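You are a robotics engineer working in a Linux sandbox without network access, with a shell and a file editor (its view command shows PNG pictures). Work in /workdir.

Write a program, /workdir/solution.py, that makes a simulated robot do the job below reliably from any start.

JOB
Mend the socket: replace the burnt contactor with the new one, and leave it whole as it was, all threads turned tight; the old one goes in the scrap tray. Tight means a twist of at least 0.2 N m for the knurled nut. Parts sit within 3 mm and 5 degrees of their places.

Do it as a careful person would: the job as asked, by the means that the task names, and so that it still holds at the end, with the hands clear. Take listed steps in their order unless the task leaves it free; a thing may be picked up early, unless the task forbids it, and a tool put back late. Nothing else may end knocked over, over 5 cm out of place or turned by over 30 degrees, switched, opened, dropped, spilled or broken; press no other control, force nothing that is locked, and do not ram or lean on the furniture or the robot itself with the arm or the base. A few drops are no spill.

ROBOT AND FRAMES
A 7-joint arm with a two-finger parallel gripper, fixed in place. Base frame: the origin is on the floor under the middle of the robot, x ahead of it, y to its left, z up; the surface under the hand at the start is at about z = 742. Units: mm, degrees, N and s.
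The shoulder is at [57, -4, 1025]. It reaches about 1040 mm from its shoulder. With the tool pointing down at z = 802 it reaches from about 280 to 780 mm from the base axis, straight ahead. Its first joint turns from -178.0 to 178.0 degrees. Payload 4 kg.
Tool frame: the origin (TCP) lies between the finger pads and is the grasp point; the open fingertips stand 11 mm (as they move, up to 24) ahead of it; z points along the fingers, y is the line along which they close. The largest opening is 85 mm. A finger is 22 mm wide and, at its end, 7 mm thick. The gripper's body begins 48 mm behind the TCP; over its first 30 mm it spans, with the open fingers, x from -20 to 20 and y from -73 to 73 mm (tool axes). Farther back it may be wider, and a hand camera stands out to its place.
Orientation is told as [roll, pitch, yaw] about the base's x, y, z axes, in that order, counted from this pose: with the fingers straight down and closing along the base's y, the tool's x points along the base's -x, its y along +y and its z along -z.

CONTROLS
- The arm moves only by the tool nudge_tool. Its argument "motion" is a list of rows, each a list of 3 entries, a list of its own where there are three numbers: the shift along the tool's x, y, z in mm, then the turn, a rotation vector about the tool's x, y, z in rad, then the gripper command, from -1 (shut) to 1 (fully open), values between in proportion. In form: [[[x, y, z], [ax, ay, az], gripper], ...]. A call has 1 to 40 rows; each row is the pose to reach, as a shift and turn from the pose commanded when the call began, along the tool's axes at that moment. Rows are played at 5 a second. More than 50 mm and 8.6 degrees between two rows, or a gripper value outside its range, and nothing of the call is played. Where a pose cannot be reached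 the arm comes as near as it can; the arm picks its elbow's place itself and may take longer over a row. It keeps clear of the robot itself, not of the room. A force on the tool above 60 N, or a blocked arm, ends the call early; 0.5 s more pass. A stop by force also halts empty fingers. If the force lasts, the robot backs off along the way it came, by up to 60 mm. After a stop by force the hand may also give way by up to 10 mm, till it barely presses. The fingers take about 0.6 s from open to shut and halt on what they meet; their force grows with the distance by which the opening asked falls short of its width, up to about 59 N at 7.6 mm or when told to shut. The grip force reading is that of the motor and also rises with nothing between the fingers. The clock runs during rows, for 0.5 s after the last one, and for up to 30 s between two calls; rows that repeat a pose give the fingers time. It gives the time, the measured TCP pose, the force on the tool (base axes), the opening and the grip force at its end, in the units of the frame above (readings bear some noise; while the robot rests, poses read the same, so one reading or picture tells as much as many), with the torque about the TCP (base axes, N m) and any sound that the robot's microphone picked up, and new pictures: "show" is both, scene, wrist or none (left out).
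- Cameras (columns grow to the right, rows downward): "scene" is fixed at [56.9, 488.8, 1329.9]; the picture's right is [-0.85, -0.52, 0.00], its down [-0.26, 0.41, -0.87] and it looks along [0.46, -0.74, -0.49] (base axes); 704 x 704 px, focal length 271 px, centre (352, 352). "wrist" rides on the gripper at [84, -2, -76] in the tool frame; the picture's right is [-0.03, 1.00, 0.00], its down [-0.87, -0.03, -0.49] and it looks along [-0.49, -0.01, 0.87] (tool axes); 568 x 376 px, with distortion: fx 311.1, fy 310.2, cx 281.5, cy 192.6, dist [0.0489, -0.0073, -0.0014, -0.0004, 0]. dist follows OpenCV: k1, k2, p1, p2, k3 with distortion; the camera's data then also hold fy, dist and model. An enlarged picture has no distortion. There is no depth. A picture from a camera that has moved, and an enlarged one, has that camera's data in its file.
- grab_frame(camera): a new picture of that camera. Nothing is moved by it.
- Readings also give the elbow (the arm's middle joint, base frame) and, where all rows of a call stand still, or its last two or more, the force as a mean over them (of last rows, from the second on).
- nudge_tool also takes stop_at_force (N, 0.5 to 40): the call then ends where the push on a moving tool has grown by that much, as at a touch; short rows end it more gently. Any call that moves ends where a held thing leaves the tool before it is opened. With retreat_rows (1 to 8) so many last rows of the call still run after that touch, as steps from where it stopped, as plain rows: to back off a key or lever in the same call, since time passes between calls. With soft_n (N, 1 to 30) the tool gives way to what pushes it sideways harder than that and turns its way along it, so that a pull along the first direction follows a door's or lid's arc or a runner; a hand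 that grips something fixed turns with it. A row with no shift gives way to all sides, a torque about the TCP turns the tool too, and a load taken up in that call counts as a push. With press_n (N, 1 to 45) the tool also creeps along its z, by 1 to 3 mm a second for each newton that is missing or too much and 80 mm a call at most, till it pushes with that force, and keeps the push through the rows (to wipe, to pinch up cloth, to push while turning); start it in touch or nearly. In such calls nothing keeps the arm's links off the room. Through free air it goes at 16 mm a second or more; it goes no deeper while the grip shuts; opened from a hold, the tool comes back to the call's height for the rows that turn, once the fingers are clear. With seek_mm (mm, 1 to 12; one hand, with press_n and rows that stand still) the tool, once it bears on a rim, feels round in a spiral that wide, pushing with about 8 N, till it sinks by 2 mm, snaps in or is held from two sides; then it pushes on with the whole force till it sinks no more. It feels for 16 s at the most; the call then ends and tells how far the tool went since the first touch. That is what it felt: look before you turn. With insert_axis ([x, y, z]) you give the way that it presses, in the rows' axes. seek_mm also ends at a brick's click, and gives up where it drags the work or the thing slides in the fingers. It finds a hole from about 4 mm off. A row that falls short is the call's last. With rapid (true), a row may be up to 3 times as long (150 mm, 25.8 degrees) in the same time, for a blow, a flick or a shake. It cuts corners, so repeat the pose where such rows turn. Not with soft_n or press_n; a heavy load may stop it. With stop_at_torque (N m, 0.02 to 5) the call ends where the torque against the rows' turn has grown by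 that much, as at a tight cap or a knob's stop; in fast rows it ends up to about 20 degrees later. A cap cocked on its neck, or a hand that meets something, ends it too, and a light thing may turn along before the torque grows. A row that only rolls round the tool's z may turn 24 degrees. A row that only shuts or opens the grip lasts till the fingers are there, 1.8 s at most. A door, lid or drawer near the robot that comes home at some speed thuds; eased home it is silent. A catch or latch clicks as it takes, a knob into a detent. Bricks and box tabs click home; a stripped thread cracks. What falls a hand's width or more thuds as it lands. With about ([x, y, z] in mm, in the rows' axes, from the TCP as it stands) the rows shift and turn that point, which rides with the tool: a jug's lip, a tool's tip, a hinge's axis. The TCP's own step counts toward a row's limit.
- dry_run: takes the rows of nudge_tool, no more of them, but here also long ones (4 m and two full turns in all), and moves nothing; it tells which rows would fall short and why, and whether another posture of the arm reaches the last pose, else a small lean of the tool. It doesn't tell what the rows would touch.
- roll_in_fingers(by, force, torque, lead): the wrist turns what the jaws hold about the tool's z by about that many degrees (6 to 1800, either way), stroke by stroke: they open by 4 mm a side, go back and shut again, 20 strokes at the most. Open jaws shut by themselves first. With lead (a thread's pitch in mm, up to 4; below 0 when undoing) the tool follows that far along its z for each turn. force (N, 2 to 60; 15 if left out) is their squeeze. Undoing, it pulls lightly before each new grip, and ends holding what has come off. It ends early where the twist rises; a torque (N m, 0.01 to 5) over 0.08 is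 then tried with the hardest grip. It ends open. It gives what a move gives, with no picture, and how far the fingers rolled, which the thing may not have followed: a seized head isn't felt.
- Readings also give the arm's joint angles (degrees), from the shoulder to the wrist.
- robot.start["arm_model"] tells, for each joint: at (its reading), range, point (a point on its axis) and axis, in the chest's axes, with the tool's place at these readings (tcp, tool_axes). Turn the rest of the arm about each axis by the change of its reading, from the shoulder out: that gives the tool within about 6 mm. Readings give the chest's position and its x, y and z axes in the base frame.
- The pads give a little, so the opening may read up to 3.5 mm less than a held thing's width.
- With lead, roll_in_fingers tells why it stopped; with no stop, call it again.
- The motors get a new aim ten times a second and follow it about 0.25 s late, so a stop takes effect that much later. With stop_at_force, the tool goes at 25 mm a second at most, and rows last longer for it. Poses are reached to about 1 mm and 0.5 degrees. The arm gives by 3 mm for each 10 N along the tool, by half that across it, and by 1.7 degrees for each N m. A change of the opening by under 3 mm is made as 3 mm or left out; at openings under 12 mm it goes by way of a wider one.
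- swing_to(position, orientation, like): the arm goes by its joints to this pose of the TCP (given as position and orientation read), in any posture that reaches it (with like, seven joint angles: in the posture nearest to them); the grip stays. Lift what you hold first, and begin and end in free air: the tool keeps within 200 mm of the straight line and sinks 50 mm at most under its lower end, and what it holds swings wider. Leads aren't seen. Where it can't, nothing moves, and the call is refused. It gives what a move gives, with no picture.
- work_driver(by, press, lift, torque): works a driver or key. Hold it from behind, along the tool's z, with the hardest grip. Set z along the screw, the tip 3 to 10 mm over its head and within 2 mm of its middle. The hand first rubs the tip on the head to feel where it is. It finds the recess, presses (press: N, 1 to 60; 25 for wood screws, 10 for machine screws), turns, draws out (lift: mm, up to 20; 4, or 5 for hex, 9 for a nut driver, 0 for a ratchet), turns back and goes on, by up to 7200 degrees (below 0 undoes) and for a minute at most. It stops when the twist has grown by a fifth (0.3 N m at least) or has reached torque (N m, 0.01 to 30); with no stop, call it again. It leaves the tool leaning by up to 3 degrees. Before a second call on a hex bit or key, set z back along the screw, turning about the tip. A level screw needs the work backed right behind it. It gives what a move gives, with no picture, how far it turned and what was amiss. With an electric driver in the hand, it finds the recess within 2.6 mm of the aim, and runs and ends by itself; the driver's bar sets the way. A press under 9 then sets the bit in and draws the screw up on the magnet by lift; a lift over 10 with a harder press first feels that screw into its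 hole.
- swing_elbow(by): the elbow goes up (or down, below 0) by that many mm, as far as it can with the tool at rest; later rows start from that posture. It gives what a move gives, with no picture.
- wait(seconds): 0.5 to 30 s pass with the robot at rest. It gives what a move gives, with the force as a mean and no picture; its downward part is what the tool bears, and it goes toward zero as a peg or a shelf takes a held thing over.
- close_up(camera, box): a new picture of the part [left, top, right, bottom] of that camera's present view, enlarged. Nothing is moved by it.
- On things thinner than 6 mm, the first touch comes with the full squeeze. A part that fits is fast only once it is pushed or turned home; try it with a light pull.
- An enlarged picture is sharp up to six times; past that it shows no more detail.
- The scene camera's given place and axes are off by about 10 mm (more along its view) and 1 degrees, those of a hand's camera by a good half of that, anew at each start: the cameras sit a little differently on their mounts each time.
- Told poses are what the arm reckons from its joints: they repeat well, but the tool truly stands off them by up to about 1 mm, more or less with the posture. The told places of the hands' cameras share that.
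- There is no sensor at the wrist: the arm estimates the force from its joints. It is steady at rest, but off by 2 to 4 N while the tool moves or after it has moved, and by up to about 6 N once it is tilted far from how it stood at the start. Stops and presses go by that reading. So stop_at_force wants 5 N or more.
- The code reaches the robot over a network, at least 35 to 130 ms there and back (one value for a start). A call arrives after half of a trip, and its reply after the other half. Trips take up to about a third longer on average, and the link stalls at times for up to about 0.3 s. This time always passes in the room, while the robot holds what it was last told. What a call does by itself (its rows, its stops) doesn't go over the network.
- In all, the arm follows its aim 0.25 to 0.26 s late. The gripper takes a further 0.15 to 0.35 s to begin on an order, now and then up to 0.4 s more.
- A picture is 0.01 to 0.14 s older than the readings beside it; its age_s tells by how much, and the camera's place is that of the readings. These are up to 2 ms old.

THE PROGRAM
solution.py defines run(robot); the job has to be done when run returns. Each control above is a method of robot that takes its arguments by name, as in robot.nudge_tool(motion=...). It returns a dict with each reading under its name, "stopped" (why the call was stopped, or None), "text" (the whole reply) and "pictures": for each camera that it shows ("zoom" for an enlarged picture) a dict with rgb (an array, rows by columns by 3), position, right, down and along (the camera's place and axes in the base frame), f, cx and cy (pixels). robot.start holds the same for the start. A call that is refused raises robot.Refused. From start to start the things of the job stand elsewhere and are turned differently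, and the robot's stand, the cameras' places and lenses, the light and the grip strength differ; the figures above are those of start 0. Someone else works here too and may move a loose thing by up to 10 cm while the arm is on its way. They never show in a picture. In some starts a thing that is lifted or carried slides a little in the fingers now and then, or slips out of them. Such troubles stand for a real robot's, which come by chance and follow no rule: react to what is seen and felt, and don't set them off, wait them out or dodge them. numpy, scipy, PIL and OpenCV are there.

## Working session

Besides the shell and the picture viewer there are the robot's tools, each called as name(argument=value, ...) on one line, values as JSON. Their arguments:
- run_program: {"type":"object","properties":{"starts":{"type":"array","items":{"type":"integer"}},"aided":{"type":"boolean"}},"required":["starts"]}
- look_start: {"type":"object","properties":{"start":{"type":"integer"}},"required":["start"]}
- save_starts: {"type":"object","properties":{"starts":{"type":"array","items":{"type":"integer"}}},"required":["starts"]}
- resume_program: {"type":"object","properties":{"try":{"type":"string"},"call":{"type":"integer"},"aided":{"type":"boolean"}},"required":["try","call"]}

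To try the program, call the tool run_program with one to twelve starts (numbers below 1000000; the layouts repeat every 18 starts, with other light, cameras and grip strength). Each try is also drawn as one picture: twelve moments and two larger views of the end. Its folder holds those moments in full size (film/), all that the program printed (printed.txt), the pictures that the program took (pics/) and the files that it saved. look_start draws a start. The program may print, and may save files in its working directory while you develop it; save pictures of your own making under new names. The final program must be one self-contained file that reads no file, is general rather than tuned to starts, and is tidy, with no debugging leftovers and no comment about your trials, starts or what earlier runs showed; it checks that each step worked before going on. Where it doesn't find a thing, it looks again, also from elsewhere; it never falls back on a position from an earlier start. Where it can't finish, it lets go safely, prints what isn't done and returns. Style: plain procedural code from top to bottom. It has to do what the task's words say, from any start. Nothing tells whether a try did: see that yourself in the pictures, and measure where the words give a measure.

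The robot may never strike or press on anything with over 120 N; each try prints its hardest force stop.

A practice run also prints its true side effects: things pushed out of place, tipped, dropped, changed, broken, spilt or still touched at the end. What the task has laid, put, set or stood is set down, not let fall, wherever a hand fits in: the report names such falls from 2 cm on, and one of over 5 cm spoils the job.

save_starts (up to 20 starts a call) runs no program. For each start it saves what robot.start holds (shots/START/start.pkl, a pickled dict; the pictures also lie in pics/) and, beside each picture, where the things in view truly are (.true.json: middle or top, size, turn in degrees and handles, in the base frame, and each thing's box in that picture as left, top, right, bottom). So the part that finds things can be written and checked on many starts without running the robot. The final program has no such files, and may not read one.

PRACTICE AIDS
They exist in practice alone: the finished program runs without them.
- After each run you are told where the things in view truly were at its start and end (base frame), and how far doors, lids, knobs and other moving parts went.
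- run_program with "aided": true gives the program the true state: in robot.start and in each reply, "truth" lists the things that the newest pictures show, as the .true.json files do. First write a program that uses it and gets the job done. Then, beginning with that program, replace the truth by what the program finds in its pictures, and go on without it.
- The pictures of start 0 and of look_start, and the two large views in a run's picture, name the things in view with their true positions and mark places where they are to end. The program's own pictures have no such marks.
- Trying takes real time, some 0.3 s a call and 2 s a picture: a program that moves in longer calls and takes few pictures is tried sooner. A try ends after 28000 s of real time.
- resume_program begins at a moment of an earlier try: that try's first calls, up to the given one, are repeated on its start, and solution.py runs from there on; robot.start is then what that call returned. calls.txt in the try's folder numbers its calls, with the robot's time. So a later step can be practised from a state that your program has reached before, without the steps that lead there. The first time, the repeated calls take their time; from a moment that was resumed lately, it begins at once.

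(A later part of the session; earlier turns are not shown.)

```bash
cd /workdir/dev && wc -l *.py && cat build.sh && cat a_head.py c_motion.py
```

```text
    24 _resume.py
   304 a_head.py
   227 b_vision.py
    58 base.py
    64 base2.py
   248 c_motion.py
    21 cases.py
    22 chaos.py
   330 d_find.py
   542 e_job.py
    10 ed.py
     6 leaf.py
    24 lib.py
    12 mont.py
    20 resume.py
    11 t1.py
    16 t10.py
    24 t11.py
    13 t12.py
    13 t13.py
    17 t2.py
    29 t3.py
    20 t4.py
    36 t5.py
     6 t6.py
    13 t7.py
    10 t8.py
    17 t9.py
    64 v0.py
    67 z_dev.py
  2268 total
#!/bin/bash
cd /workdir/dev
python3 - "$@" <<'PY'
import sys
files = ['a_head.py','b_vision.py','c_motion.py','d_find.py','e_job.py'] + ([] if 'final' in sys.argv else ['z_dev.py']) + [a for a in sys.argv[1:] if a.endswith('.py')]
open('../solution.py','w').write('\n\n\n'.join(open(f).read().strip('\n') for f in files) + '\n')
PY
python3 -c "import ast;ast.parse(open('/workdir/solution.py').read())" && wc -l /workdir/solution.py
"""Mend the test socket: swap the burnt contactor for the new one.

The socket is a stack on a fixed load board: contactor (on two dowels), guide frame (on two
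studs), pusher block (in the frame's window), finned bridge (on the studs), two knurled nuts.

Lengths are in mm and angles in degrees. A pose is a pair (point, rotation matrix). A part's own
frame has its origin in the middle of its foot, x along its length and z up. The board's frame
has its origin under the contactor, x along the studs and y away from the robot. Sizes are
nominal; the scale of the socket at hand is measured and multiplies them.
"""
from itertools import combinations, product

import cv2
import numpy as np
from scipy.optimize import least_squares
from scipy.spatial import ConvexHull
from scipy.spatial.transform import Rotation

# The robot
BENCH_ABOUT = 742.0                       # rough height of the bench, for the first look only
TOOL_DOWN = np.diag([-1.0, 1.0, -1.0])    # the tool's axes at orientation [0, 0, 0]
SHOULDER = np.array([60.0, 0.0, 1025.0])
UPPER_ARM, FOREARM, HAND_LENGTH = 421.0, 314.0, 309.5
ARM_LENGTH = 733.0                        # shoulder to wrist, all but stretched
WRIST_RANGE = (15.0, 345.0)               # the tool's yaw, counted from the arm's bearing
STROKE = (30.0, 330.0)                    # the part of that range used to turn a nut
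UP = np.array([0.0, 0.0, 1.0])

# The socket
BOARD_HEIGHT = 22.0
STUD_X = 43.0
FIN_TOP = 58.0
NUT_TOP = 73.0
PITCH = 1.0
THREAD_LENGTH = 7.0
TIGHT = 0.2                               # N m; the least twist that each nut has to bear
FULL_TWIST = 0.6                          # N m; where turning stops, well over TIGHT and the noise
GOLD_PADS = np.array([[x, -42.0, 0.0] for x in np.linspace(-50, 50, 14)])

# What stands on the board's frame: the span in x, the span in y, and the top
BOARD_BLOCKS = [((-103, 103), (-77, 77), 0),                                # board
                ((-126, 126), (-60, 60), -13),                              # brackets
                ((-77, 77), (56, 68), 10),                                  # connectors
                ((-86, -78), (-49, -9), 10), ((78, 86), (-49, -9), 10),     # capacitors
                ((-46, -40), (-3, 3), 58), ((40, 46), (-3, 3), 58),         # studs
                ((-21, -17), (-19, -15), 9.5), ((17, 21), (15, 19), 9.5)]   # dowels

# The scrap tray
TRAY_HEIGHT = 29.0
TRAY_FLOOR = 4.0
TRAY_WALL = 4.0

# size; height of the foot over the board when seated; depth of the fit; the turn after which
# the part looks the same again
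SHAPES = {
    "contactor": dict(size=(50, 46, 14), seat=0, depth=9, repeat=180),
    "frame": dict(size=(110, 50, 10), seat=14, depth=42, repeat=180),
    "pusher": dict(size=(42, 42, 19), seat=17, depth=7, repeat=90),
    "bridge": dict(size=(110, 44, 22), seat=36, depth=20, repeat=180),
    "nut": dict(size=(26.5, 26.5, 27), seat=46, depth=4, repeat=15),
}
NUT_HEAD = 14.5                           # height over a nut's foot at which the fingertips take it

# How far a fit may move a part: three shifts and three turns, along and about the base's axes
FREE = [5, 5, 5, 5, 5, 5]
RESTING = [5, 5, 0.05, 0.03, 0.03, 5]
NUDGED = [0.2, 0.2, 0.05, 0.03, 0.03, 0.03]

# Where a part is tried, one after another, when it catches on its way into its seat
FEELING = [(0, 0), (0, 0), (1.2, 0), (-1.2, 0), (0, 1.2), (0, -1.2)]

arm = {}      # commanded pose and opening, last readings, the hand camera's mount and its error
world = {}    # the board's pose, the socket's scale, the bench's height, the tray, the parts


class GiveUp(Exception):
    """The job cannot go on; the message tells what was seen."""


# ---------------------------------------------------------------- geometry

def turn(axis, degrees):
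    return Rotation.from_euler(axis, degrees, degrees=True).as_matrix()


def turn_by(vector):
    return Rotation.from_rotvec(vector, degrees=True).as_matrix()


def turn_onto(first, second):
    """The least turn that takes one unit vector to another."""
    axis = np.cross(first, second)
    sine = np.linalg.norm(axis)
    return turn_by(axis / (sine + 1e-12) * np.degrees(np.arctan2(sine, first @ second)))


def wrap(angle, period=360.0):
    return (angle + period / 2) % period - period / 2


def heading(vector):
    return float(np.degrees(np.arctan2(vector[1], vector[0])))


def lean(rotation):
    return float(np.degrees(np.arccos(np.clip(rotation[2, 2], -1, 1))))


def chain(outer, inner):
    return outer[0] + outer[1] @ inner[0], outer[1] @ inner[1]


def inverse(pose):
    return -pose[1].T @ pose[0], pose[1].T


def raised(pose, by):
    return pose[0] + by * UP, pose[1]


def backed(pose, by):
    return pose[0] - by * pose[1][:, 2], pose[1]


def at_height(point, height):
    return np.array([point[0], point[1], height])


def flat_distance(first, second):
    return np.linalg.norm((first - second)[..., :2], axis=-1)


def placed(pose, nominal_points):
    """Where points of a part or of the board lie when it has this pose."""
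    return pose[0] + world["scale"] * np.asarray(nominal_points, float) @ pose[1].T


def lattice(xs, ys, zs):
    return np.stack(np.meshgrid(xs, ys, zs), -1).reshape(-1, 3).astype(float)


def steps(half, step):
    count = int(half / step)
    return np.arange(-count, count + 1) * step


def patch(half, step):
    return lattice(steps(half, step), steps(half, step), [0])


# ---------------------------------------------------------------- models of the parts and the hand

def line(start, end, spacing):
    """Rows of point and direction along a straight edge."""
    start, end = np.array(start, float), np.array(end, float)
    length = np.linalg.norm(end - start)
    count = max(2, int(length / spacing))
    points = start + np.outer((np.arange(count) + 0.5) / count, end - start)
    return np.hstack([points, np.tile((end - start) / length, (count, 1))])


def rectangle(half_x, half_y, z, spacing):
    x, y = half_x - 0.7, half_y - 0.7
    return np.vstack([line((-x, side * half_y, z), (x, side * half_y, z), spacing) for side in (-1, 1)]
                     + [line((side * half_x, -y, z), (side * half_x, y, z), spacing) for side in (-1, 1)])


def circle(x, y, z, radius, count):
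    angles = np.arange(count) * 2 * np.pi / count
    cos, sin, zero = np.cos(angles), np.sin(angles), np.zeros(count)
    return np.column_stack([x + radius * cos, y + radius * sin, z + zero, -sin, cos, zero])


def posts(feet, top, spacing):
    return np.vstack([line(foot[:3], at_height(foot, top), spacing) for foot in feet])


def block(half_x, half_y, *heights):
    return lattice([-half_x, half_x], [-half_y, half_y], heights)


def block_edges(half_x, half_y, foot, top, spacing):
    return np.vstack([rectangle(half_x, half_y, top, spacing), rectangle(half_x, half_y, foot, 1.5 * spacing),
                      posts(block(half_x, half_y, foot), top, 1.5 * spacing)])


def hole_pair(x, y, top, radius):
    return np.vstack([circle(side * x, side * y, z, radius, 20) for side in (-1, 1) for z in (0, top)])


def drum(radius, *heights):
    return np.vstack([circle(0, 0, z, radius, 36)[:, :3] for z in heights])


# Corners of the convex solids that make up each part
SOLIDS = {
    "contactor": [block(25, 23, 0, 14)],
    "frame": [block(55, 25, 0, 10)],
    "pusher": [block(21, 21, 8, 18), block(15.4, 15.4, 0, 8)],
    "bridge": [block(54.8, 21.85, 0, 10), block(16.3, 19.5, 10, 22)],
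    "nut": [np.vstack([drum(13, 15, 26), drum(11.3, 14, 27)]), drum(7.5, 0, 14)],
}
PLANES = {shape: [np.unique(ConvexHull(solid).equations.round(4), axis=0) for solid in solids]
          for shape, solids in SOLIDS.items()}

# Edges that show wherever they face the camera
CREASES = {
    "contactor": np.vstack([block_edges(25, 23, 0, 14, 2), hole_pair(19, 17, 14, 2.55)]),
    "frame": np.vstack([block_edges(55, 25, 0, 10, 3), hole_pair(STUD_X, 0, 10, 3.55),
                        rectangle(16.5, 16.5, 10, 3), rectangle(16.5, 16.5, 0, 3)]),
    "pusher": np.zeros((0, 6)),
    "bridge": np.vstack([block_edges(54.8, 21.85, 0, 10, 3), hole_pair(STUD_X, 0, 10, 3.55)]
                        + [line((x + side, -18, 22), (x + side, 18, 22), 7)
                           for x in steps(15, 5) for side in (-1.3, 1.3)]),
    "nut": np.vstack([circle(0, 0, z, radius, 36) for z, radius in ((27, 3), (27, 11.3), (14, 11.3), (0, 3), (0, 7.5))]
                     + [posts(drum(13, 15), 26, 5)]),
}

# Edges that show only as a part of the outline
OUTLINES = {
    "pusher": np.vstack([block_edges(21, 21, 8, 18, 1.3), block_edges(15.4, 15.4, 0, 8, 1.3)]),
    "nut": np.vstack([circle(0, 0, 15, 13, 36), circle(0, 0, 26, 13, 36), posts(drum(7.5, 0), 14, 1.5)]),
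}

# Where a part's colour is read: at four points, and on a contactor at four more among its pins
COLOUR_SPOTS = {
    "contactor": np.vstack([block(22, 9, 13), block(3, 3, 14)]),
    "frame": block(29, 12, 7),
    "pusher": block(13, 13, 14),
    "bridge": block(28, 12, 7),
    "nut": block(4.5, 4.5, 23),
}

# Ways to grip a part, the one that suits the socket first: the tool's axes in the part's frame,
# the width held, and places for the fingertips on the plane midway between the gripped faces
GRIPS = {
    "contactor": [(TOOL_DOWN, 46, lattice(steps(24, 4), [0], np.arange(3, 14, 2))),
                  (turn("z", 90) @ TOOL_DOWN, 50, lattice([0], steps(20, 4), np.arange(3, 14, 2)))],
    "frame": [(TOOL_DOWN, 50, lattice(steps(52, 4), [0], np.arange(1.5, 10, 2)))],
    "pusher": [(TOOL_DOWN, 42, lattice(steps(20, 4), [0], np.arange(9, 19, 2)))],
    "bridge": [(TOOL_DOWN, 44, lattice(steps(52, 4), [0], np.arange(1.5, 10, 2)))],
    "nut": [(TOOL_DOWN, 26.5, lattice(steps(8, 4), [0], np.arange(NUT_HEAD, 27, 2)))],
}
for plate, way_round in product(("frame", "bridge"), (90, -90)):
    GRIPS[plate].append((turn("x", way_round), 10, lattice([30, 34, 38], steps(20, 4), [5])))

# The ways in which a part can be set down, best first: how many more times it then has to be
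# turned, and its direction that points down. Left aslant on an edge, a plate tips onto its foot.
STANDS = {shape: [(turns, np.array(down) / np.linalg.norm(down)) for turns, down in
                  [(0, (0, 0, -1)), (0.5, (0, 1, -1)), (0.5, (0, -1, -1))]
                  + [(0.7, (4, 0, -1)), (0.7, (-4, 0, -1))] * (shape in ("frame", "bridge"))
                  + [(1, (1, 0, 0)), (1, (-1, 0, 0)), (1, (0, 1, 0)), (1, (0, -1, 0)), (2, (0, 0, 1))]]
          for shape in SHAPES}


def corners(shape):
    return np.vstack(SOLIDS[shape])


def middle_of(shape, pose):
    return placed(pose, SHAPES[shape]["size"][2] / 2 * UP)


def turned_in_place(shape, pose, own_turn):
    rotation = pose[1] @ own_turn
    return middle_of(shape, pose) - middle_of(shape, (0, rotation)), rotation


def stood_on(shape, points, rotation):
    """The pose of a part so turned that has its middle over a point and its lowest corner level with it."""
    lowest = placed((0, rotation), corners(shape))[:, 2].min()
    return points - at_height(middle_of(shape, (0, rotation)), lowest), rotation


def tip_reach(opening):
    """How far the fingertips stand ahead of the TCP."""
    return float(np.interp(opening, [0, 28, 40, 50, 65, 85], [24, 23.9, 22.9, 21.2, 17.9, 11.2]))


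def finger_blocks(opening):
    """Corners of convex blocks that hold the fingers and their links, in the tool's frame."""
    inner, tip = opening / 2, tip_reach(opening)
    finger = np.vstack([lattice([-11, 11], [inner, inner + 7], [tip]),
                        lattice([-11, 11], [inner, inner + 14], [tip - 8, tip - 38])])
    links = np.vstack([lattice([-14, 14], [inner + 2, inner + 20], [tip - 34]),
                       lattice([-20, 20], [inner + 2, inner + 34], [tip - 48]),
                       lattice([-20, 20], [8, inner + 38], [-60])])
    return [solid * [1, side, 1] for solid in (finger, links) for side in (1, -1)]


def filled(solid, count):
    """Points spread through a convex solid, along the lines between its corners."""
    pairs = np.array(list(combinations(solid[::len(solid) // 16 + 1], 2)))
    return np.vstack([solid, *np.linspace(pairs[:, 0], pairs[:, 1], count + 2)[1:-1]])


def hand_points(opening):
    """Points all over the fingers, the camera and the wrist, in the tool's frame."""
    points = [lattice(np.linspace(56, 104, 9), steps(45, 5), [-64]), drum(42, -80, -110, -150)]
    for behind in (0, 4, 8, 14, 20, 27, 34, 38, 42, 46, 50, 60, 70, 80):
        half = np.interp(behind, [27, 34, 48], [11, 14, 20])
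        ys = opening / 2 + np.linspace(0, np.interp(behind, [0, 8, 27, 34, 48, 80], [7, 14, 14, 20, 34, 38]), 3)
        points.append(lattice(np.linspace(-half, half, 7), [*ys, *-ys], [tip_reach(opening) - behind]))
    return np.vstack(points)
# ---------------------------------------------------------------- moving the hand

def upright(yaw):
    return turn("z", yaw) @ TOOL_DOWN


def bearing(point):
    return heading(point - SHOULDER)


def polar(way, radius, height):
    return at_height(SHOULDER + turn("z", way) @ [radius, 0, 0], height)


def wrist_angle(pose):
    return (heading(pose[1][:, 1]) - 90 - bearing(pose[0])) % 360


def wrist_of(pose):
    """The way from the shoulder to the wrist."""
    return pose[0] - HAND_LENGTH * pose[1][:, 2] - SHOULDER


def headroom(pose):
    """How far the hand can rise from a pose before the arm is stretched."""
    wrist = wrist_of(pose)
    spare = ARM_LENGTH ** 2 - wrist[0] ** 2 - wrist[1] ** 2
    return np.sign(spare) * np.sqrt(abs(spare)) - wrist[2]


def drawn_in(pose):
    """A pose brought toward the robot, if need be, till the arm is long enough for it."""
    wrist = wrist_of(pose)
    excess = np.hypot(*wrist[:2]) - np.sqrt(ARM_LENGTH ** 2 - wrist[2] ** 2)
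    return pose[0] - turn("z", heading(wrist)) @ [max(excess, 0), 0, 0], pose[1]


def in_reach(pose):
    """Can the arm take this pose with its elbow up and its wrist away from its limits?"""
    wrist = wrist_of(pose)
    span = np.linalg.norm(wrist)
    if not 270 < span < ARM_LENGTH:
        return False
    sag = np.arccos((span ** 2 + FOREARM ** 2 - UPPER_ARM ** 2) / (2 * span * FOREARM)) - np.arcsin(wrist[2] / span)
    hand = turn("yz", [90 + np.degrees(sag), heading(wrist)]).T @ pose[1]
    roll = heading(-hand[2]) % 360
    return (lean(hand) < 110 and abs(heading(hand[:, 2])) < 85
            and WRIST_RANGE[0] < roll < WRIST_RANGE[1] and abs(roll - wrist_angle(pose)) < 120
            and WRIST_RANGE[0] < wrist_angle(pose) < WRIST_RANGE[1])


def over(pose, by):
    return raised(pose, max(0.0, min(by, headroom(pose))))


def hand_pose():
    return read_pose(arm["reply"])


def holding():
    return arm["reply"]["opening"] > arm["opening"] + 2.5


def play(robot, poses, **options):
    """Send the tool through these poses. False if it was stopped on the way or fell short."""
    start, rows, last = arm["aim"], [], np.zeros(3)
    for pose in poses:
        shift, rotation = chain(inverse(start), pose)
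        vector = Rotation.from_matrix(rotation).as_rotvec()
        if vector @ last < -1:
            vector *= 1 - 2 * np.pi / np.linalg.norm(vector)
        rows.append([shift.tolist(), vector.tolist(), arm["opening"] / 42.5 - 1])
        last = vector
    arm["reply"] = robot.nudge_tool(motion=rows, **options)
    arm["aim"] = poses[-1]
    if not arm["reply"]["stopped"] and "out of reach" not in arm["reply"]["text"]:
        return True
    arm["aim"], arm["aim exact"] = hand_pose(), False
    if "row's line" in arm["reply"]["text"]:
        way = poses[-1][0] - start[0]
        arm["aim"] = start[0] + way * ((hand_pose()[0] - start[0]) @ way) / (way @ way + 1e-9), start[1]
    return False


def straight(start, goal, step, swivel=8.0):
    """Poses on the straight way to a goal, turning the way round that the wrist allows."""
    way = goal[0] - start[0]
    yaw = wrist_angle(goal) - wrist_angle(start) + wrap(bearing(goal[0]) - bearing(start[0]))
    tilt = Rotation.from_matrix((turn("z", yaw) @ start[1]).T @ goal[1]).as_rotvec(degrees=True)
    if np.linalg.norm(tilt) + np.linalg.norm(way[:2]) + np.linalg.norm(start[1][:2, 2]) > 1e-4:
        swivel = min(swivel, 8.5)
    count = int(max(1, np.ceil((abs(yaw) + np.linalg.norm(tilt)) / swivel), np.ceil(np.linalg.norm(way) / step)))
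    return [(start[0] + share * way, turn("z", share * yaw) @ start[1] @ turn_by(share * tilt))
            for share in np.arange(1, count + 1) / count]


def follow(robot, poses, **options):
    return all(play(robot, poses[first:first + 40], **options) for first in range(0, len(poses), 40))


def move(robot, goal, step=30.0, swivel=8.0, **options):
    return follow(robot, straight(arm["aim"], goal, step, swivel), **options)


def ease(robot):
    """Stop pushing or pulling: aim at the height that the hand has."""
    move(robot, raised(arm["aim"], hand_pose()[0][2] - arm["aim"][0][2]))


def grip(robot, opening):
    opening = float(np.clip(opening, 0, 85))
    if abs(opening - arm["opening"]) > 0.5:
        arm["opening"] = opening
        play(robot, [arm["aim"]])


def swing(robot, pose, like):
    """Go to a pose by the joints. This also makes the commanded pose known again after a stop."""
    orientation = Rotation.from_matrix(pose[1] @ TOOL_DOWN).as_euler("xyz", degrees=True)
    try:
        arm["reply"] = robot.swing_to(position=pose[0].tolist(), orientation=orientation.tolist(), like=list(like))
    except robot.Refused:
        return
    arm["aim exact"] = not arm["reply"]["stopped"]
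    arm["aim"] = pose if arm["aim exact"] else hand_pose()


def upright_box(points):
    """The upright box round some points: its middle, axes and half sizes in plan, and its top."""
    middle, size, yaw = cv2.minAreaRect(points[:, :2].astype(np.float32))
    return np.array(middle), turn("z", yaw)[:2, :2], np.array(size) / 2, points[:, 2].max()


def obstacles(apart_from=None):
    """A box round each thing that is known to stand on the bench."""
    things = [placed(world["board"], lattice(xs, ys, [top])) for xs, ys, top in BOARD_BLOCKS]
    things += [placed(part["pose"], solid) for part in world["parts"] for solid in SOLIDS[part["shape"]]
               if part["pose"] and part is not apart_from]
    if "tray" in world:
        (middle, rotation), (x, y) = world["tray"], world["tray half size"]
        walls = [lattice([side * x, side * (x - TRAY_WALL)], [-y, y], [TRAY_HEIGHT]) for side in (-1, 1)]
        walls += [lattice([-x, x], [side * y, side * (y - TRAY_WALL)], [TRAY_HEIGHT]) for side in (-1, 1)]
        things += [middle + points @ rotation.T for points in walls + [block(x, y, TRAY_FLOOR)]]
    return [upright_box(points) for points in things]


def ground(boxes, points, margin):
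    """The height of the highest thing under each point or within a margin of it."""
    heights = np.full(points.shape[:-1], world["bench"])
    for middle, axes, half, top in boxes:
        inside = (np.abs((points[..., :2] - middle) @ axes) < half + margin).all(-1)
        heights = np.where(inside, np.maximum(heights, top), heights)
    return heights


def gap_under(boxes, pose, tool_points, margin, floor=0.0):
    """How far points that ride with the tool stay over the ground, taken as a floor high at least."""
    points = pose[0] + tool_points @ pose[1].T
    return (points[:, 2] - np.maximum(ground(boxes, points, margin), world["bench"] + floor)).min()


def passing_heights(poses):
    """For each pose, the height at which the hand and its load pass over everything."""
    load = [filled(placed(part["hold"], solid), 7) for part in world["parts"] if part["hold"]
            for solid in SOLIDS[part["shape"]]]
    boxes, points = obstacles(), np.vstack([hand_points(arm["reply"]["opening"])] + load)
    return np.array([pose[0][2] + 8 - gap_under(boxes, pose, points, 9, TRAY_HEIGHT) for pose in poses])


def righted(pose):
    """A hand that leans far, stood upright and within easy reach."""
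    if pose[1][2, 2] < -0.86:
        return pose
    way = bearing(pose[0])
    return polar(way, min(flat_distance(pose[0], SHOULDER), 660), pose[0][2]), upright(way + wrist_angle(pose))


def route(start, goal, step):
    """Poses that lead over whatever is in the way to above a goal. A load is kept low."""
    stops = [start, righted(start), righted(goal), goal]
    poses = [start] + [drawn_in(pose) for first, second in zip(stops, stops[1:]) if first is not second
                       for pose in straight(first, second, step)]
    heights = np.array([pose[0][2] for pose in poses])
    if holding():
        heights[1:-1] = world["bench"]
    if "board" in world:
        heights = np.maximum(heights, passing_heights(poses))
    apart = np.abs(np.subtract.outer(np.arange(len(poses)), np.arange(len(poses))))
    heights = (heights - step * np.maximum(apart - 1, 0)).max(1)
    poses = [raised(pose, min(height - pose[0][2], max(headroom(pose), 0))) for pose, height in zip(poses, heights)]
    return [pose for first, second in zip([start] + poses, poses) for pose in straight(first, second, 1.5 * step, 8.5)]


def travel(robot, goal):
    """Go to a pose in free air, if need be by way of a fresh posture. It ends early if a load is lost."""
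    loaded = holding()
    step = 14 if loaded else 30
    for _ in range(2):
        start, went = arm["aim"], True
        if flat_distance(start[0], goal[0]) > 12 or np.abs(goal[1] - start[1]).max() > 0.2:
            went = follow(robot, route(start, goal, step))
            if went and not arm["aim exact"]:
                swing(robot, arm["aim"], arm["reply"]["joint angles"])
        if (went and move(robot, goal, step)) or holding() != loaded:
            return
        move(robot, over(arm["aim"], 100), step)
        raise_elbow(robot, goal[0])
    raise GiveUp("the arm did not get to %s" % goal[0].round())


def shoot(robot, points, margin):
    """A picture from the hand's camera, enlarged to these points and a margin round them."""
    lens = dict(arm["lens"], camera=corrected(chain(hand_pose(), arm["mount"]), arm["camera error"]))
    pixels, size = project(lens, points), lens["size"]
    pad = margin * pixels_per_mm(lens, points.mean(0))
    low, high = np.clip(pixels.min(0) - pad, 0, size), np.clip(pixels.max(0) + pad, 0, size)
    half = size / 2 * np.clip(((high - low) / size).max(), 0.2, 1)
    middle = np.clip((low + high) / 2, half, size - half)
    box = np.concatenate([middle - half, middle + half]).round().astype(int).tolist()
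    return make_view(robot.close_up(camera="wrist", box=box)["pictures"]["zoom"], arm["reply"])


def survey_pose(point):
    """The hand high up and tilted, so that its camera looks straight down past the fingers at a point."""
    way, radius = bearing(point), np.clip(flat_distance(point, SHOULDER) - 90, 400, 680)
    return polar(way, radius, BENCH_ABOUT + 350), turn("xyz", [0, 30, way + 180]) @ TOOL_DOWN


def raise_elbow(robot, point):
    """Take the posture with the elbow up and the wrist midway in its range, high over a point."""
    swing(robot, survey_pose(point), [bearing(point), 45, 0, 75, 0, 60, 0])


def survey(robot, point, span):
    travel(robot, survey_pose(point))
    grip(robot, 85)
    return shoot(robot, point[None], span)


def wake(robot):
    """Take over the state of the arm and of its camera."""
    picture, tool = robot.start["pictures"]["wrist"], read_pose(robot.start)
    arm.update({"reply": robot.start, "aim": tool, "aim exact": False, "opening": 85.0,
                "camera error": np.zeros(6), "mount": chain(inverse(tool), told_camera(picture)),
                "lens": dict(f=picture["f"], centre=np.array([picture["cx"], picture["cy"]]),
                             size=np.array(picture["rgb"].shape[1::-1], float))})
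    world.clear()
    world.update(scale=1.0, parts=[])
```

```bash
cd /workdir/dev && cat e_job.py
```

```text
# ---------------------------------------------------------------- planning a grasp

def may_lean(down, slack=0.0):
    """Can the hand work at the bench with this direction of the tool's frame pointing down?"""
    return abs(down[1]) < 0.77 and -61 - slack < heading(down[[2, 0]]) < 36 + slack


def grasp_options(part):
    """Every way to close the fingers on a part as it lies, with a cost that leaves out its neighbours."""
    shape, options = part["shape"], []
    slants = {slant: turn("y", slant) for slant in range(-180, 180, 5)}
    for angle, (rank, (axes, width, spots)) in product(range(0, 360, SHAPES[shape]["repeat"]), enumerate(GRIPS[shape])):
        pose = part["pose"][0], part["pose"][1] @ turn("z", angle)
        for slant in slants:
            tool, down = axes @ slants[slant], -pose[1][2]
            stands = [stand for stand in STANDS[shape] if may_lean(stand[1] @ tool)] if may_lean(down @ tool) else []
            if not stands:
                continue
            x, _, z = ((spots - SHAPES[shape]["size"][2] / 2 * UP) @ tool).T
            cover = ((np.abs(x[:, None] - x) < 11) & (np.abs(z[:, None] - z - 15) < 15.1)).sum(1)
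            usable = cover >= 8
            for way in (down, stands[0][1]):
                usable &= spots @ way + np.abs(way @ tool) @ [11, width / 2 + 10, 0] < (corners(shape) @ way).max() - 1
            rotation = pose[1] @ tool
            costs = 1000 * stands[0][0] + 250 * (slant != 0) + 150 * (rank > 0) + 5 * np.abs(x) - 3 * cover
            costs = costs + lean(rotation @ TOOL_DOWN) - 20 * rotation[:, 1] @ world["board"][1][:, 1]
            held = width * world["scale"]
            points = placed(pose, spots) - tip_reach(held) * rotation[:, 2]
            options += [dict(cost=cost + 15 * (12 - spare), pose=(point, rotation), width=held, opening=held + spare,
                             square=slant == 0 and rank == 0)
                        for cost, point in zip(costs[usable], points[usable]) for spare in (12, 6)]
    return sorted(options, key=lambda option: option["cost"])


def plan_grasp(part):
    """The best grasp that the arm reaches and that has room. A square one suits the socket."""
    boxes, hands, best, least = obstacles(part), {}, None, np.inf
    for option in grasp_options(part):
        if option["cost"] >= least:
            break
        pose, opening = option["pose"], option["opening"]
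        if opening not in hands:
            hands[opening] = np.vstack([hand_points(opening), *finger_blocks(option["width"] + 2)])
        if in_reach(pose) and in_reach(backed(pose, 55)) and gap_under(boxes, pose, hands[opening], 0.7) > 0:
            cost = option["cost"] + 120 * (gap_under(boxes, pose, hands[opening], 3.5) < 0)
            cost += sum(200 for point, rotation in part["failed grasps"]
                        if flat_distance(point, pose[0]) < 10 and abs(rotation[:, 1] @ pose[1][:, 1]) > 0.8)
            if cost < least:
                best, least = option, cost
    return best


# ---------------------------------------------------------------- handling a part

def held_pose(part):
    return chain(hand_pose(), part["hold"])


def hand_for(part, pose):
    """The hand's pose that gives the held part this pose."""
    return chain(pose, inverse(part["hold"]))


def height_over(part, pose):
    return held_pose(part)[0][2] - pose[0][2]


def note_hold(part, pose):
    """Note how a part sits in the fingers, counting its turn as near to theirs as its shape allows."""
    point, rotation = chain(inverse(hand_pose()), pose)
    angle = 90 - heading(rotation[1])
    spare = angle if part["shape"] == "nut" else angle - wrap(angle, SHAPES[part["shape"]]["repeat"])
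    part.update(hold=(point, rotation @ turn("z", -spare)), pose=None)


def still_held(part):
    """Is the part in the fingers? If it has left them, note where."""
    if part["hold"] and not holding():
        part.update({"hold": None, "last seen": hand_pose()[0]})
    return part["hold"] is not None


def see_hold(robot, part, resting=False):
    """See how a part sits in the fingers, where it may have slid. False if it does not show there."""
    guess = held_pose(part)
    view = shoot(robot, placed(guess, corners(part["shape"])), 12)
    fit = fit_pose([view], part["shape"], guess, RESTING)
    if resting:
        fit = max(fit, best_pose(view, part, guess[0] + patch(4, 1), [guess[1]], 1, RESTING), key=lambda fit: fit[1])
    if fit[1] < 0.65 or np.linalg.norm(fit[0][0] - guess[0]) > (4.5 if resting else 0.5):
        points = guess[0] + lattice(steps(12, 1), [0], np.arange(-4, 12.1, 2)) @ view["tool"][1].T
        rotations = [turn_by(angle * view["tool"][1][:, 1]) @ guess[1] for angle in steps(20, 4)]
        slid = best_pose(view, part, points, rotations, 1, FREE)
        fit = slid if slid[1] > max(fit[1] - 0.02, 0.6) else fit
    if fit[1] > 0.6:
        note_hold(part, fit[0])
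    return fit[1] > 0.5


def lift_clear(robot):
    rise = passing_heights([arm["aim"]])[0] - arm["aim"][0][2]
    return move(robot, over(arm["aim"], rise), step=4) and holding()


def let_go(robot, part, pose):
    """Open the fingers a little and draw them clear of the part, which is left at this pose."""
    part.update(pose=pose, hold=None)
    grip(robot, arm["reply"]["opening"] + 10)
    move(robot, backed(arm["aim"], min(55, headroom(arm["aim"]))), step=10)


def take(robot, part, grasp):
    """Close the fingers on a part as planned and lift it clear. False if that failed."""
    lying = part["pose"]
    grip(robot, grasp["opening"])
    travel(robot, backed(grasp["pose"], 55))
    if not move(robot, grasp["pose"], step=5, stop_at_force=9):
        move(robot, backed(arm["aim"], 2))
    part["failed grasps"].append(grasp["pose"])
    if np.linalg.norm(hand_pose()[0] - grasp["pose"][0]) < 6:
        grip(robot, grasp["width"] - 10)
        if abs(arm["reply"]["opening"] - grasp["width"]) < 4:
            part["failed grasps"].pop()
            note_hold(part, lying)
            if (see_hold(robot, part, resting=True) or not grasp["square"]) and lift_clear(robot):
                return True
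            if holding():
                move(robot, grasp["pose"], step=4, stop_at_force=9)
            part.update(hold=None, pose=lying)
        grip(robot, grasp["opening"])
    move(robot, backed(arm["aim"], min(55, headroom(arm["aim"]))), step=10)
    return False


def drag_clear(robot, part):
    """Press the shut fingers on a part that has no room beside it and draw it toward the open."""
    boxes, middle = obstacles(part), middle_of(part["shape"], part["pose"])
    body = filled(placed(part["pose"], SOLIDS[part["shape"]][0]), 9)
    shift = min((turn("z", way) @ [35, 0, 0] for way in range(0, 360, 20)),
                key=lambda shift: sum(ground(boxes, body + share * shift, margin).sum()
                                      for share, margin in product((0.3, 0.6, 1), (0, 8, 20))))
    touch = max(((middle + (tip_reach(0) - 1) * UP, upright(bearing(middle) + wrist)) for wrist in range(90, 271, 15)),
                key=lambda pose: sum(gap_under(boxes, pose, hand_points(0), margin) for margin in (2, 10, 20)))
    grip(robot, 0)
    travel(robot, over(touch, body[:, 2].max() - middle[2] + 25))
    if not move(robot, touch, step=2.5, stop_at_force=8):
        move(robot, raised(arm["aim"], -2.5))
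    move(robot, (arm["aim"][0] + shift, touch[1]), step=4, stop_at_force=20)
    move(robot, over(arm["aim"], 50), step=10)
    part["pose"] = part["pose"][0] + shift, part["pose"][1]


def try_pick(robot, part):
    """Take a part squarely if it lies well. If not, get it to lie better and give False."""
    grasp = plan_grasp(part)
    if not grasp or len(part["failed grasps"]) > 3:
        part["failed grasps"].clear()
        drag_clear(robot, part)
    elif take(robot, part, grasp) and not grasp["square"]:
        put_aside(robot, part)
    return still_held(part)


def pick(robot, part):
    """Find a part and take it squarely."""
    for _ in range(12):
        locate(robot, part)
        if try_pick(robot, part):
            return
    raise GiveUp("the %s could not be taken" % part["name"])


def carry(robot, part, pose):
    """Bring the held part to a pose in free air. False if it was lost on the way."""
    if still_held(part):
        travel(robot, hand_for(part, raised(pose, 8)))
    if still_held(part):
        see_hold(robot, part)
        move(robot, hand_for(part, pose), step=10)
    return still_held(part)


def set_down(robot, part, pose):
    """Lower the held part till it touches, and let go if that is at the expected height."""
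    if move(robot, hand_for(part, raised(pose, 4)), step=5, stop_at_force=8):
        move(robot, hand_for(part, raised(pose, -6)), step=1.5, stop_at_force=6)
    if not still_held(part) or height_over(part, pose) > 4.5:
        return False
    let_go(robot, part, pose)
    return True


def parking_poses(part):
    """For each free spot the best pose for the held part, as near upright as the hold allows."""
    boxes, hand, poses = obstacles(), hand_points(arm["reply"]["opening"] + 10), []
    for rank, spot in enumerate(free_spots(part)):
        options = []
        for (turns, down), angle in product(STANDS[part["shape"]], steps(180, 30)):
            if may_lean(part["hold"][1] @ down, 16):
                rotation = world["board"][1] @ upright(angle) @ turn_onto(part["hold"][1] @ down, UP)
                pose = stood_on(part["shape"], spot, rotation @ part["hold"][1])
                tool = hand_for(part, pose)
                if in_reach(tool) and in_reach(raised(tool, 45)):
                    cost = 1000 * turns + 20 * rank + abs(angle) - 200 * min(gap_under(boxes, tool, hand, 5), 0)
                    options.append((cost, pose))
        poses += sorted(options, key=lambda option: option[0])[:1]
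    return [pose for _, pose in sorted(poses, key=lambda option: option[0])]


def put_aside(robot, part):
    """Set the held part down on the first spot of the mat that proves free. False if it was lost."""
    for pose in parking_poses(part):
        if carry(robot, part, raised(pose, 28)) and set_down(robot, part, pose):
            return True
        if not still_held(part):
            return False
    raise GiveUp("there is no free room on the mat for the " + part["name"])


def take_off(robot, part):
    """Take a part and lay it on the mat."""
    look_over_mat(robot)
    for _ in range(6):
        pick(robot, part)
        if put_aside(robot, part):
            return
    raise GiveUp("the %s kept slipping from the fingers" % part["name"])


def tray_pose(part):
    """The held part's pose on the tray's floor, with the fingers opening along the tray."""
    middle, rotation = world["tray"]
    along = rotation @ upright(90) @ part["hold"][1]
    poses = [(middle + TRAY_FLOOR * UP, turn("z", heading(along[:, 0]) + angle)) for angle in (0, 180)]
    pose = max(poses, key=lambda pose: abs(wrist_angle(hand_for(part, pose)) - 180))
    wrist = wrist_angle(hand_for(part, pose))
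    pose = pose[0], turn("z", np.clip(wrist, *WRIST_RANGE) - wrist) @ pose[1]
    while headroom(hand_for(part, pose)) < 70 and lean(pose[1]) < 25:
        pose = stood_on(part["shape"], middle + TRAY_FLOOR * UP, turn_by(turn("z", bearing(middle)) @ [0, -2, 0]) @ pose[1])
    return pose


def scrap(robot, part):
    """See that a part lies in the scrap tray; till it does, take it and set it down there."""
    for _ in range(16):
        find_tray(robot)
        locate(robot, part)
        if inside_tray(placed(part["pose"], corners(part["shape"]))).min() > 0:
            return
        if try_pick(robot, part):
            pose = tray_pose(part)
            if carry(robot, part, raised(pose, 36)) and tray_in_place(robot, part) and set_down(robot, part, pose):
                part["pose"] = world["tray"][0] + TRAY_FLOOR * UP, turn("z", heading(pose[1][:, 0]))
            elif still_held(part):
                put_aside(robot, part)
    raise GiveUp("the %s could not be set into the tray" % part["name"])


def push_in(robot, part, seat, force):
    """Push the held part straight down toward its seat with a force."""
    if still_held(part):
        way = max(height_over(part, seat), 0) + 2 + 0.35 * force
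        move(robot, raised(arm["aim"], -way), step=2.5, stop_at_force=force)


def feel_in(robot):
    """Press the held part lightly on the rim where it has caught, and feel round till it sinks."""
    play(robot, [arm["aim"]] * 2, press_n=10, seek_mm=3)
    arm["aim"], arm["aim exact"] = hand_pose(), False


def insert(robot, part, seat):
    """Feel the held part into its seat and push it home. The fingers stay shut."""
    def short_of_home(limit=np.inf):
        return still_held(part) and 1.5 < height_over(part, seat) < limit

    depth = SHAPES[part["shape"]]["depth"] * world["scale"]
    for offset in FEELING:
        pose = chain(seat, (np.array([*offset, 0.0]), np.eye(3)))
        if not carry(robot, part, raised(pose, depth + 4)):
            return False
        if move(robot, hand_for(part, raised(pose, depth - 6)), step=1, stop_at_force=6):
            push_in(robot, part, seat, 7)
        for _ in range(2):
            if short_of_home():
                feel_in(robot)
                push_in(robot, part, seat, 7)
        for force in (20, 40):
            if short_of_home(depth - min(3.5, depth / 2)):
                push_in(robot, part, seat, force)
        if not still_held(part):
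            return False
        if not short_of_home():
            ease(robot)
            return True
        move(robot, raised(arm["aim"], depth + 12 - height_over(part, seat)), step=4)
    return False


def sits_home(part):
    point, rotation = chain(inverse(home(part)), part["pose"])
    skew = wrap(heading(rotation[:, 0]), SHAPES[part["shape"]]["repeat"])
    return np.linalg.norm(point) < 2.8 and lean(rotation) < 3 and abs(skew) < 4


def refit(robot, part, guide=None):
    """Put a part into the socket and see that it sits there. It follows the part that guides it."""
    seat = home(part)
    if guide:
        seat = at_height(guide["pose"][0], seat[0][2]), seat[1]
    for _ in range(8):
        pick(robot, part)
        if insert(robot, part, seat):
            let_go(robot, part, seat)
            grip(robot, 85)
            if not see_part(robot, part, seat):
                locate(robot, part)
            if sits_home(part):
                return
        elif still_held(part):
            put_aside(robot, part)
    raise GiveUp("the %s would not go into its seat" % part["name"])


# ---------------------------------------------------------------- the nuts

def nut_width():
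    return SHAPES["nut"]["size"][1] * world["scale"]


def on_stud(nut, height):
    """Note that a nut is on its stud, this far over its seat."""
    nut.update(height=height, pose=raised(home(nut), height * world["scale"]), hold=None)


def round_nut(nut, wrist):
    """The hand's pose on the head of a nut that is on its stud."""
    point = nut["pose"][0] + (NUT_HEAD * world["scale"] + tip_reach(nut_width())) * UP
    return point, upright(bearing(point) + wrist)


def leave_nut(robot):
    grip(robot, nut_width() + 9)
    move(robot, over((arm["aim"][0], upright(bearing(arm["aim"][0]) + wrist_angle(arm["aim"]))), 25))


def gauge_nut(robot, nut):
    """See how high a nut stands on its stud, from the line of sight to the hole in its top."""
    for wrist in (250, 160, 70):
        travel(robot, over(round_nut(nut, wrist), 30))
        grip(robot, 60)
        top = placed(nut["pose"], [0, 0, SHAPES["nut"]["size"][2]])
        view = shoot(robot, top[None], 25)
        for hole in find_discs(view, top, 8, 3 * world["scale"], -1):
            sight = hole - view["camera"][0]
            nearest = hole + sight * ((top - hole)[:2] @ sight[:2]) / (sight[:2] @ sight[:2])
            if flat_distance(nearest, top) < 1.5:
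                on_stud(nut, nut["height"] + (nearest[2] - top[2]) / world["scale"])
                return
    raise GiveUp("the %s does not show upright on its stud" % nut["name"])


def turn_nut(robot, nut, first, last, pull=0.0, swivel=24.0, **options):
    """Grip a nut hard at one wrist angle and turn it to another. False if the twist stopped it."""
    grip(robot, nut_width() + 9)
    if np.linalg.norm(arm["aim"][0] - round_nut(nut, first)[0]) > 8:
        travel(robot, over(round_nut(nut, np.clip(wrist_angle(arm["aim"]), *STROKE)), 22))
        if not move(robot, round_nut(nut, wrist_angle(arm["aim"])), step=5, stop_at_force=10):
            raise GiveUp("the fingers met something beside the " + nut["name"])
    move(robot, round_nut(nut, first), swivel=24)
    grip(robot, 0)
    if not holding():
        raise GiveUp("the fingers did not meet the " + nut["name"])
    before = nut["height"]
    on_stud(nut, min(before + PITCH * (last - first) / 360, THREAD_LENGTH))
    if move(robot, raised(round_nut(nut, last), pull), swivel=swivel, **options):
        return True
    on_stud(nut, min(before + PITCH * (wrist_angle(hand_pose()) - first) / 360, THREAD_LENGTH))
    return False


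def comes_off(robot):
    """Pull lightly on the gripped nut: does the hand follow?"""
    start = at_height(arm["aim"][0], hand_pose()[0][2]), arm["aim"][1]
    move(robot, raised(start, 4), step=2)
    if hand_pose()[0][2] > start[0][2] + 2.4:
        return True
    move(robot, start)
    return False


def undo_nut(robot, nut):
    """Screw a nut off its stud and stand it on the mat."""
    look_over_mat(robot)
    for _ in range(3):
        gauge_nut(robot, nut)
        for _ in range(int((THREAD_LENGTH - nut["height"]) / PITCH * 360 / np.ptp(STROKE)) + 4):
            near_end = nut["height"] > THREAD_LENGTH - 2.2 * PITCH
            turn_nut(robot, nut, *STROKE, pull=2.0 * near_end)
            if near_end and hand_pose()[0][2] > arm["aim"][0][2] - 1.4 and comes_off(robot):
                note_hold(nut, raised(nut["pose"], hand_pose()[0][2] - round_nut(nut, 0)[0][2]))
                lift_clear(robot)
                if not (still_held(nut) and put_aside(robot, nut)):
                    take_off(robot, nut)
                return
        leave_nut(robot)
    raise GiveUp("the %s would not come off" % nut["name"])


def start_nut(robot, nut):
    """Set a nut on its stud and turn it till the thread holds it."""
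    for _ in range(8):
        pick(robot, nut)
        if insert(robot, nut, raised(home(nut), THREAD_LENGTH * world["scale"])):
            axis, start = home(nut)[0], arm["aim"]
            angles = np.arange(8, wrist_angle(start) - STROKE[0], 8)
            play(robot, [(axis + turn("z", -angle) @ (start[0] - axis) - (1.5 + PITCH * angle / 360) * UP,
                          turn("z", -angle) @ start[1]) for angle in angles])
            ease(robot)
            if still_held(nut) and not comes_off(robot):
                on_stud(nut, THREAD_LENGTH - PITCH * angles[-1] / 360)
                leave_nut(robot)
                gauge_nut(robot, nut)
                return
        if still_held(nut) and lift_clear(robot):
            put_aside(robot, nut)
        still_held(nut)
    raise GiveUp("the %s would not take the thread" % nut["name"])


def gauge_both(robot, nuts):
    """See that the nuts, which have been turned alike, stand level. Gives their common height."""
    for nut in nuts:
        gauge_nut(robot, nut)
    heights = [nut["height"] for nut in nuts]
    if np.ptp(heights) > 2.5:
        raise GiveUp("the nuts stand %.1f and %.1f mm over their seats" % tuple(heights))
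    for nut in nuts:
        on_stud(nut, np.mean(heights))
    return np.mean(heights)


def run_down(robot, nuts):
    """Screw the nuts down to near their seats; by turns, so that neither tips the bridge."""
    for _ in range(4):
        strokes = int((gauge_both(robot, nuts) - 1.0) / PITCH * 360 / np.ptp(STROKE))
        if strokes < 2:
            return
        for nut in nuts * strokes:
            turn_nut(robot, nut, STROKE[1], STROKE[0], stop_at_torque=FULL_TWIST)
            leave_nut(robot)
    raise GiveUp("the nuts stick %.1f mm over their seats" % nuts[0]["height"])


def twist_borne(robot, nut):
    """Turn a nut slowly for one stroke. Gives its twist, read as the change when the fingers open."""
    turned = turn_nut(robot, nut, 300, 180, swivel=6, stop_at_torque=FULL_TWIST)
    twist = arm["reply"]["moment"][2]
    grip(robot, nut_width() + 9)
    twist -= arm["reply"]["moment"][2]
    leave_nut(robot)
    return twist if turned else FULL_TWIST


def tighten(robot, nuts):
    """Bring the nuts down evenly, till each has twice borne the twist that makes it tight."""
    for _ in range(40):
        nut = min(nuts, key=lambda nut: (nut["proofs"], -nut["height"]))
        if nut["proofs"] == 2:
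            break
        twist = twist_borne(robot, nut)
        nut["proofs"] = 0 if twist < TIGHT / 3 else nut["proofs"] + (twist >= TIGHT)
    else:
        raise GiveUp("the %s was not felt to bear %.1f N m" % (nut["name"], TIGHT))
    if abs(gauge_both(robot, nuts)) > 2.5:
        raise GiveUp("the nuts are tight %.1f mm off their seats" % nuts[0]["height"])


# ---------------------------------------------------------------- the job

def new_part(name, shape, x=0.0, burnt=False):
    part = dict(name=name, shape=shape, x=x, burnt=burnt, pose=None, hold=None, height=0.0, proofs=0)
    part["failed grasps"] = []
    world["parts"].append(part)
    return part


def take_stock(robot, spare):
    """Note the socket's parts as in their seats, and find the spare beside the board."""
    for part in world["parts"]:
        if part is not spare:
            part["pose"] = home(part)
    spare["last seen"] = placed(world["board"], [130, -140, 0])
    locate(robot, spare)


def withdraw(robot):
    """Set down whatever is still held, open the fingers and raise the hand clear."""
    if any(still_held(part) for part in world["parts"]):
        move(robot, raised(arm["aim"], world["bench"] - arm["aim"][0][2]), step=4, stop_at_force=8)
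    if holding():
        grip(robot, arm["reply"]["opening"] + 10)
    move(robot, over(arm["aim"], BENCH_ABOUT + 230 - arm["aim"][0][2]))


def run(robot):
    wake(robot)
    left = new_part("left nut", "nut", x=-STUD_X)
    right = new_part("right nut", "nut", x=STUD_X)
    bridge = new_part("finned bridge", "bridge")
    pusher = new_part("pusher block", "pusher")
    frame = new_part("guide frame", "frame")
    burnt = new_part("burnt contactor", "contactor", burnt=True)
    spare = new_part("new contactor", "contactor")
    to_do = [
        ("find the socket", find_socket),
        ("find the new contactor", take_stock, spare),
        ("find the scrap tray", find_tray),
        ("undo the left nut", undo_nut, left),
        ("undo the right nut", undo_nut, right),
        ("take off the bridge", take_off, bridge),
        ("take off the pusher block", take_off, pusher),
        ("take off the guide frame", take_off, frame),
        ("put the burnt contactor in the scrap tray", scrap, burnt),
        ("fit the new contactor", refit, spare),
        ("refit the guide frame", refit, frame),
        ("refit the pusher block", refit, pusher, frame),
        ("refit the bridge", refit, bridge),
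        ("start the left nut", start_nut, left),
        ("start the right nut", start_nut, right),
        ("run the nuts down", run_down, [right, left]),
        ("tighten the nuts", tighten, [left, right]),
        ("see that the burnt contactor is still in the tray", scrap, burnt),
    ]
    try:
        while to_do:
            _, step, *things = to_do[0]
            step(robot, *things)
            to_do.pop(0)
    except (GiveUp, robot.Refused) as trouble:
        print("Stopped: %s. Not done: %s." % (trouble, "; ".join(entry[0] for entry in to_do)))
    withdraw(robot)
```

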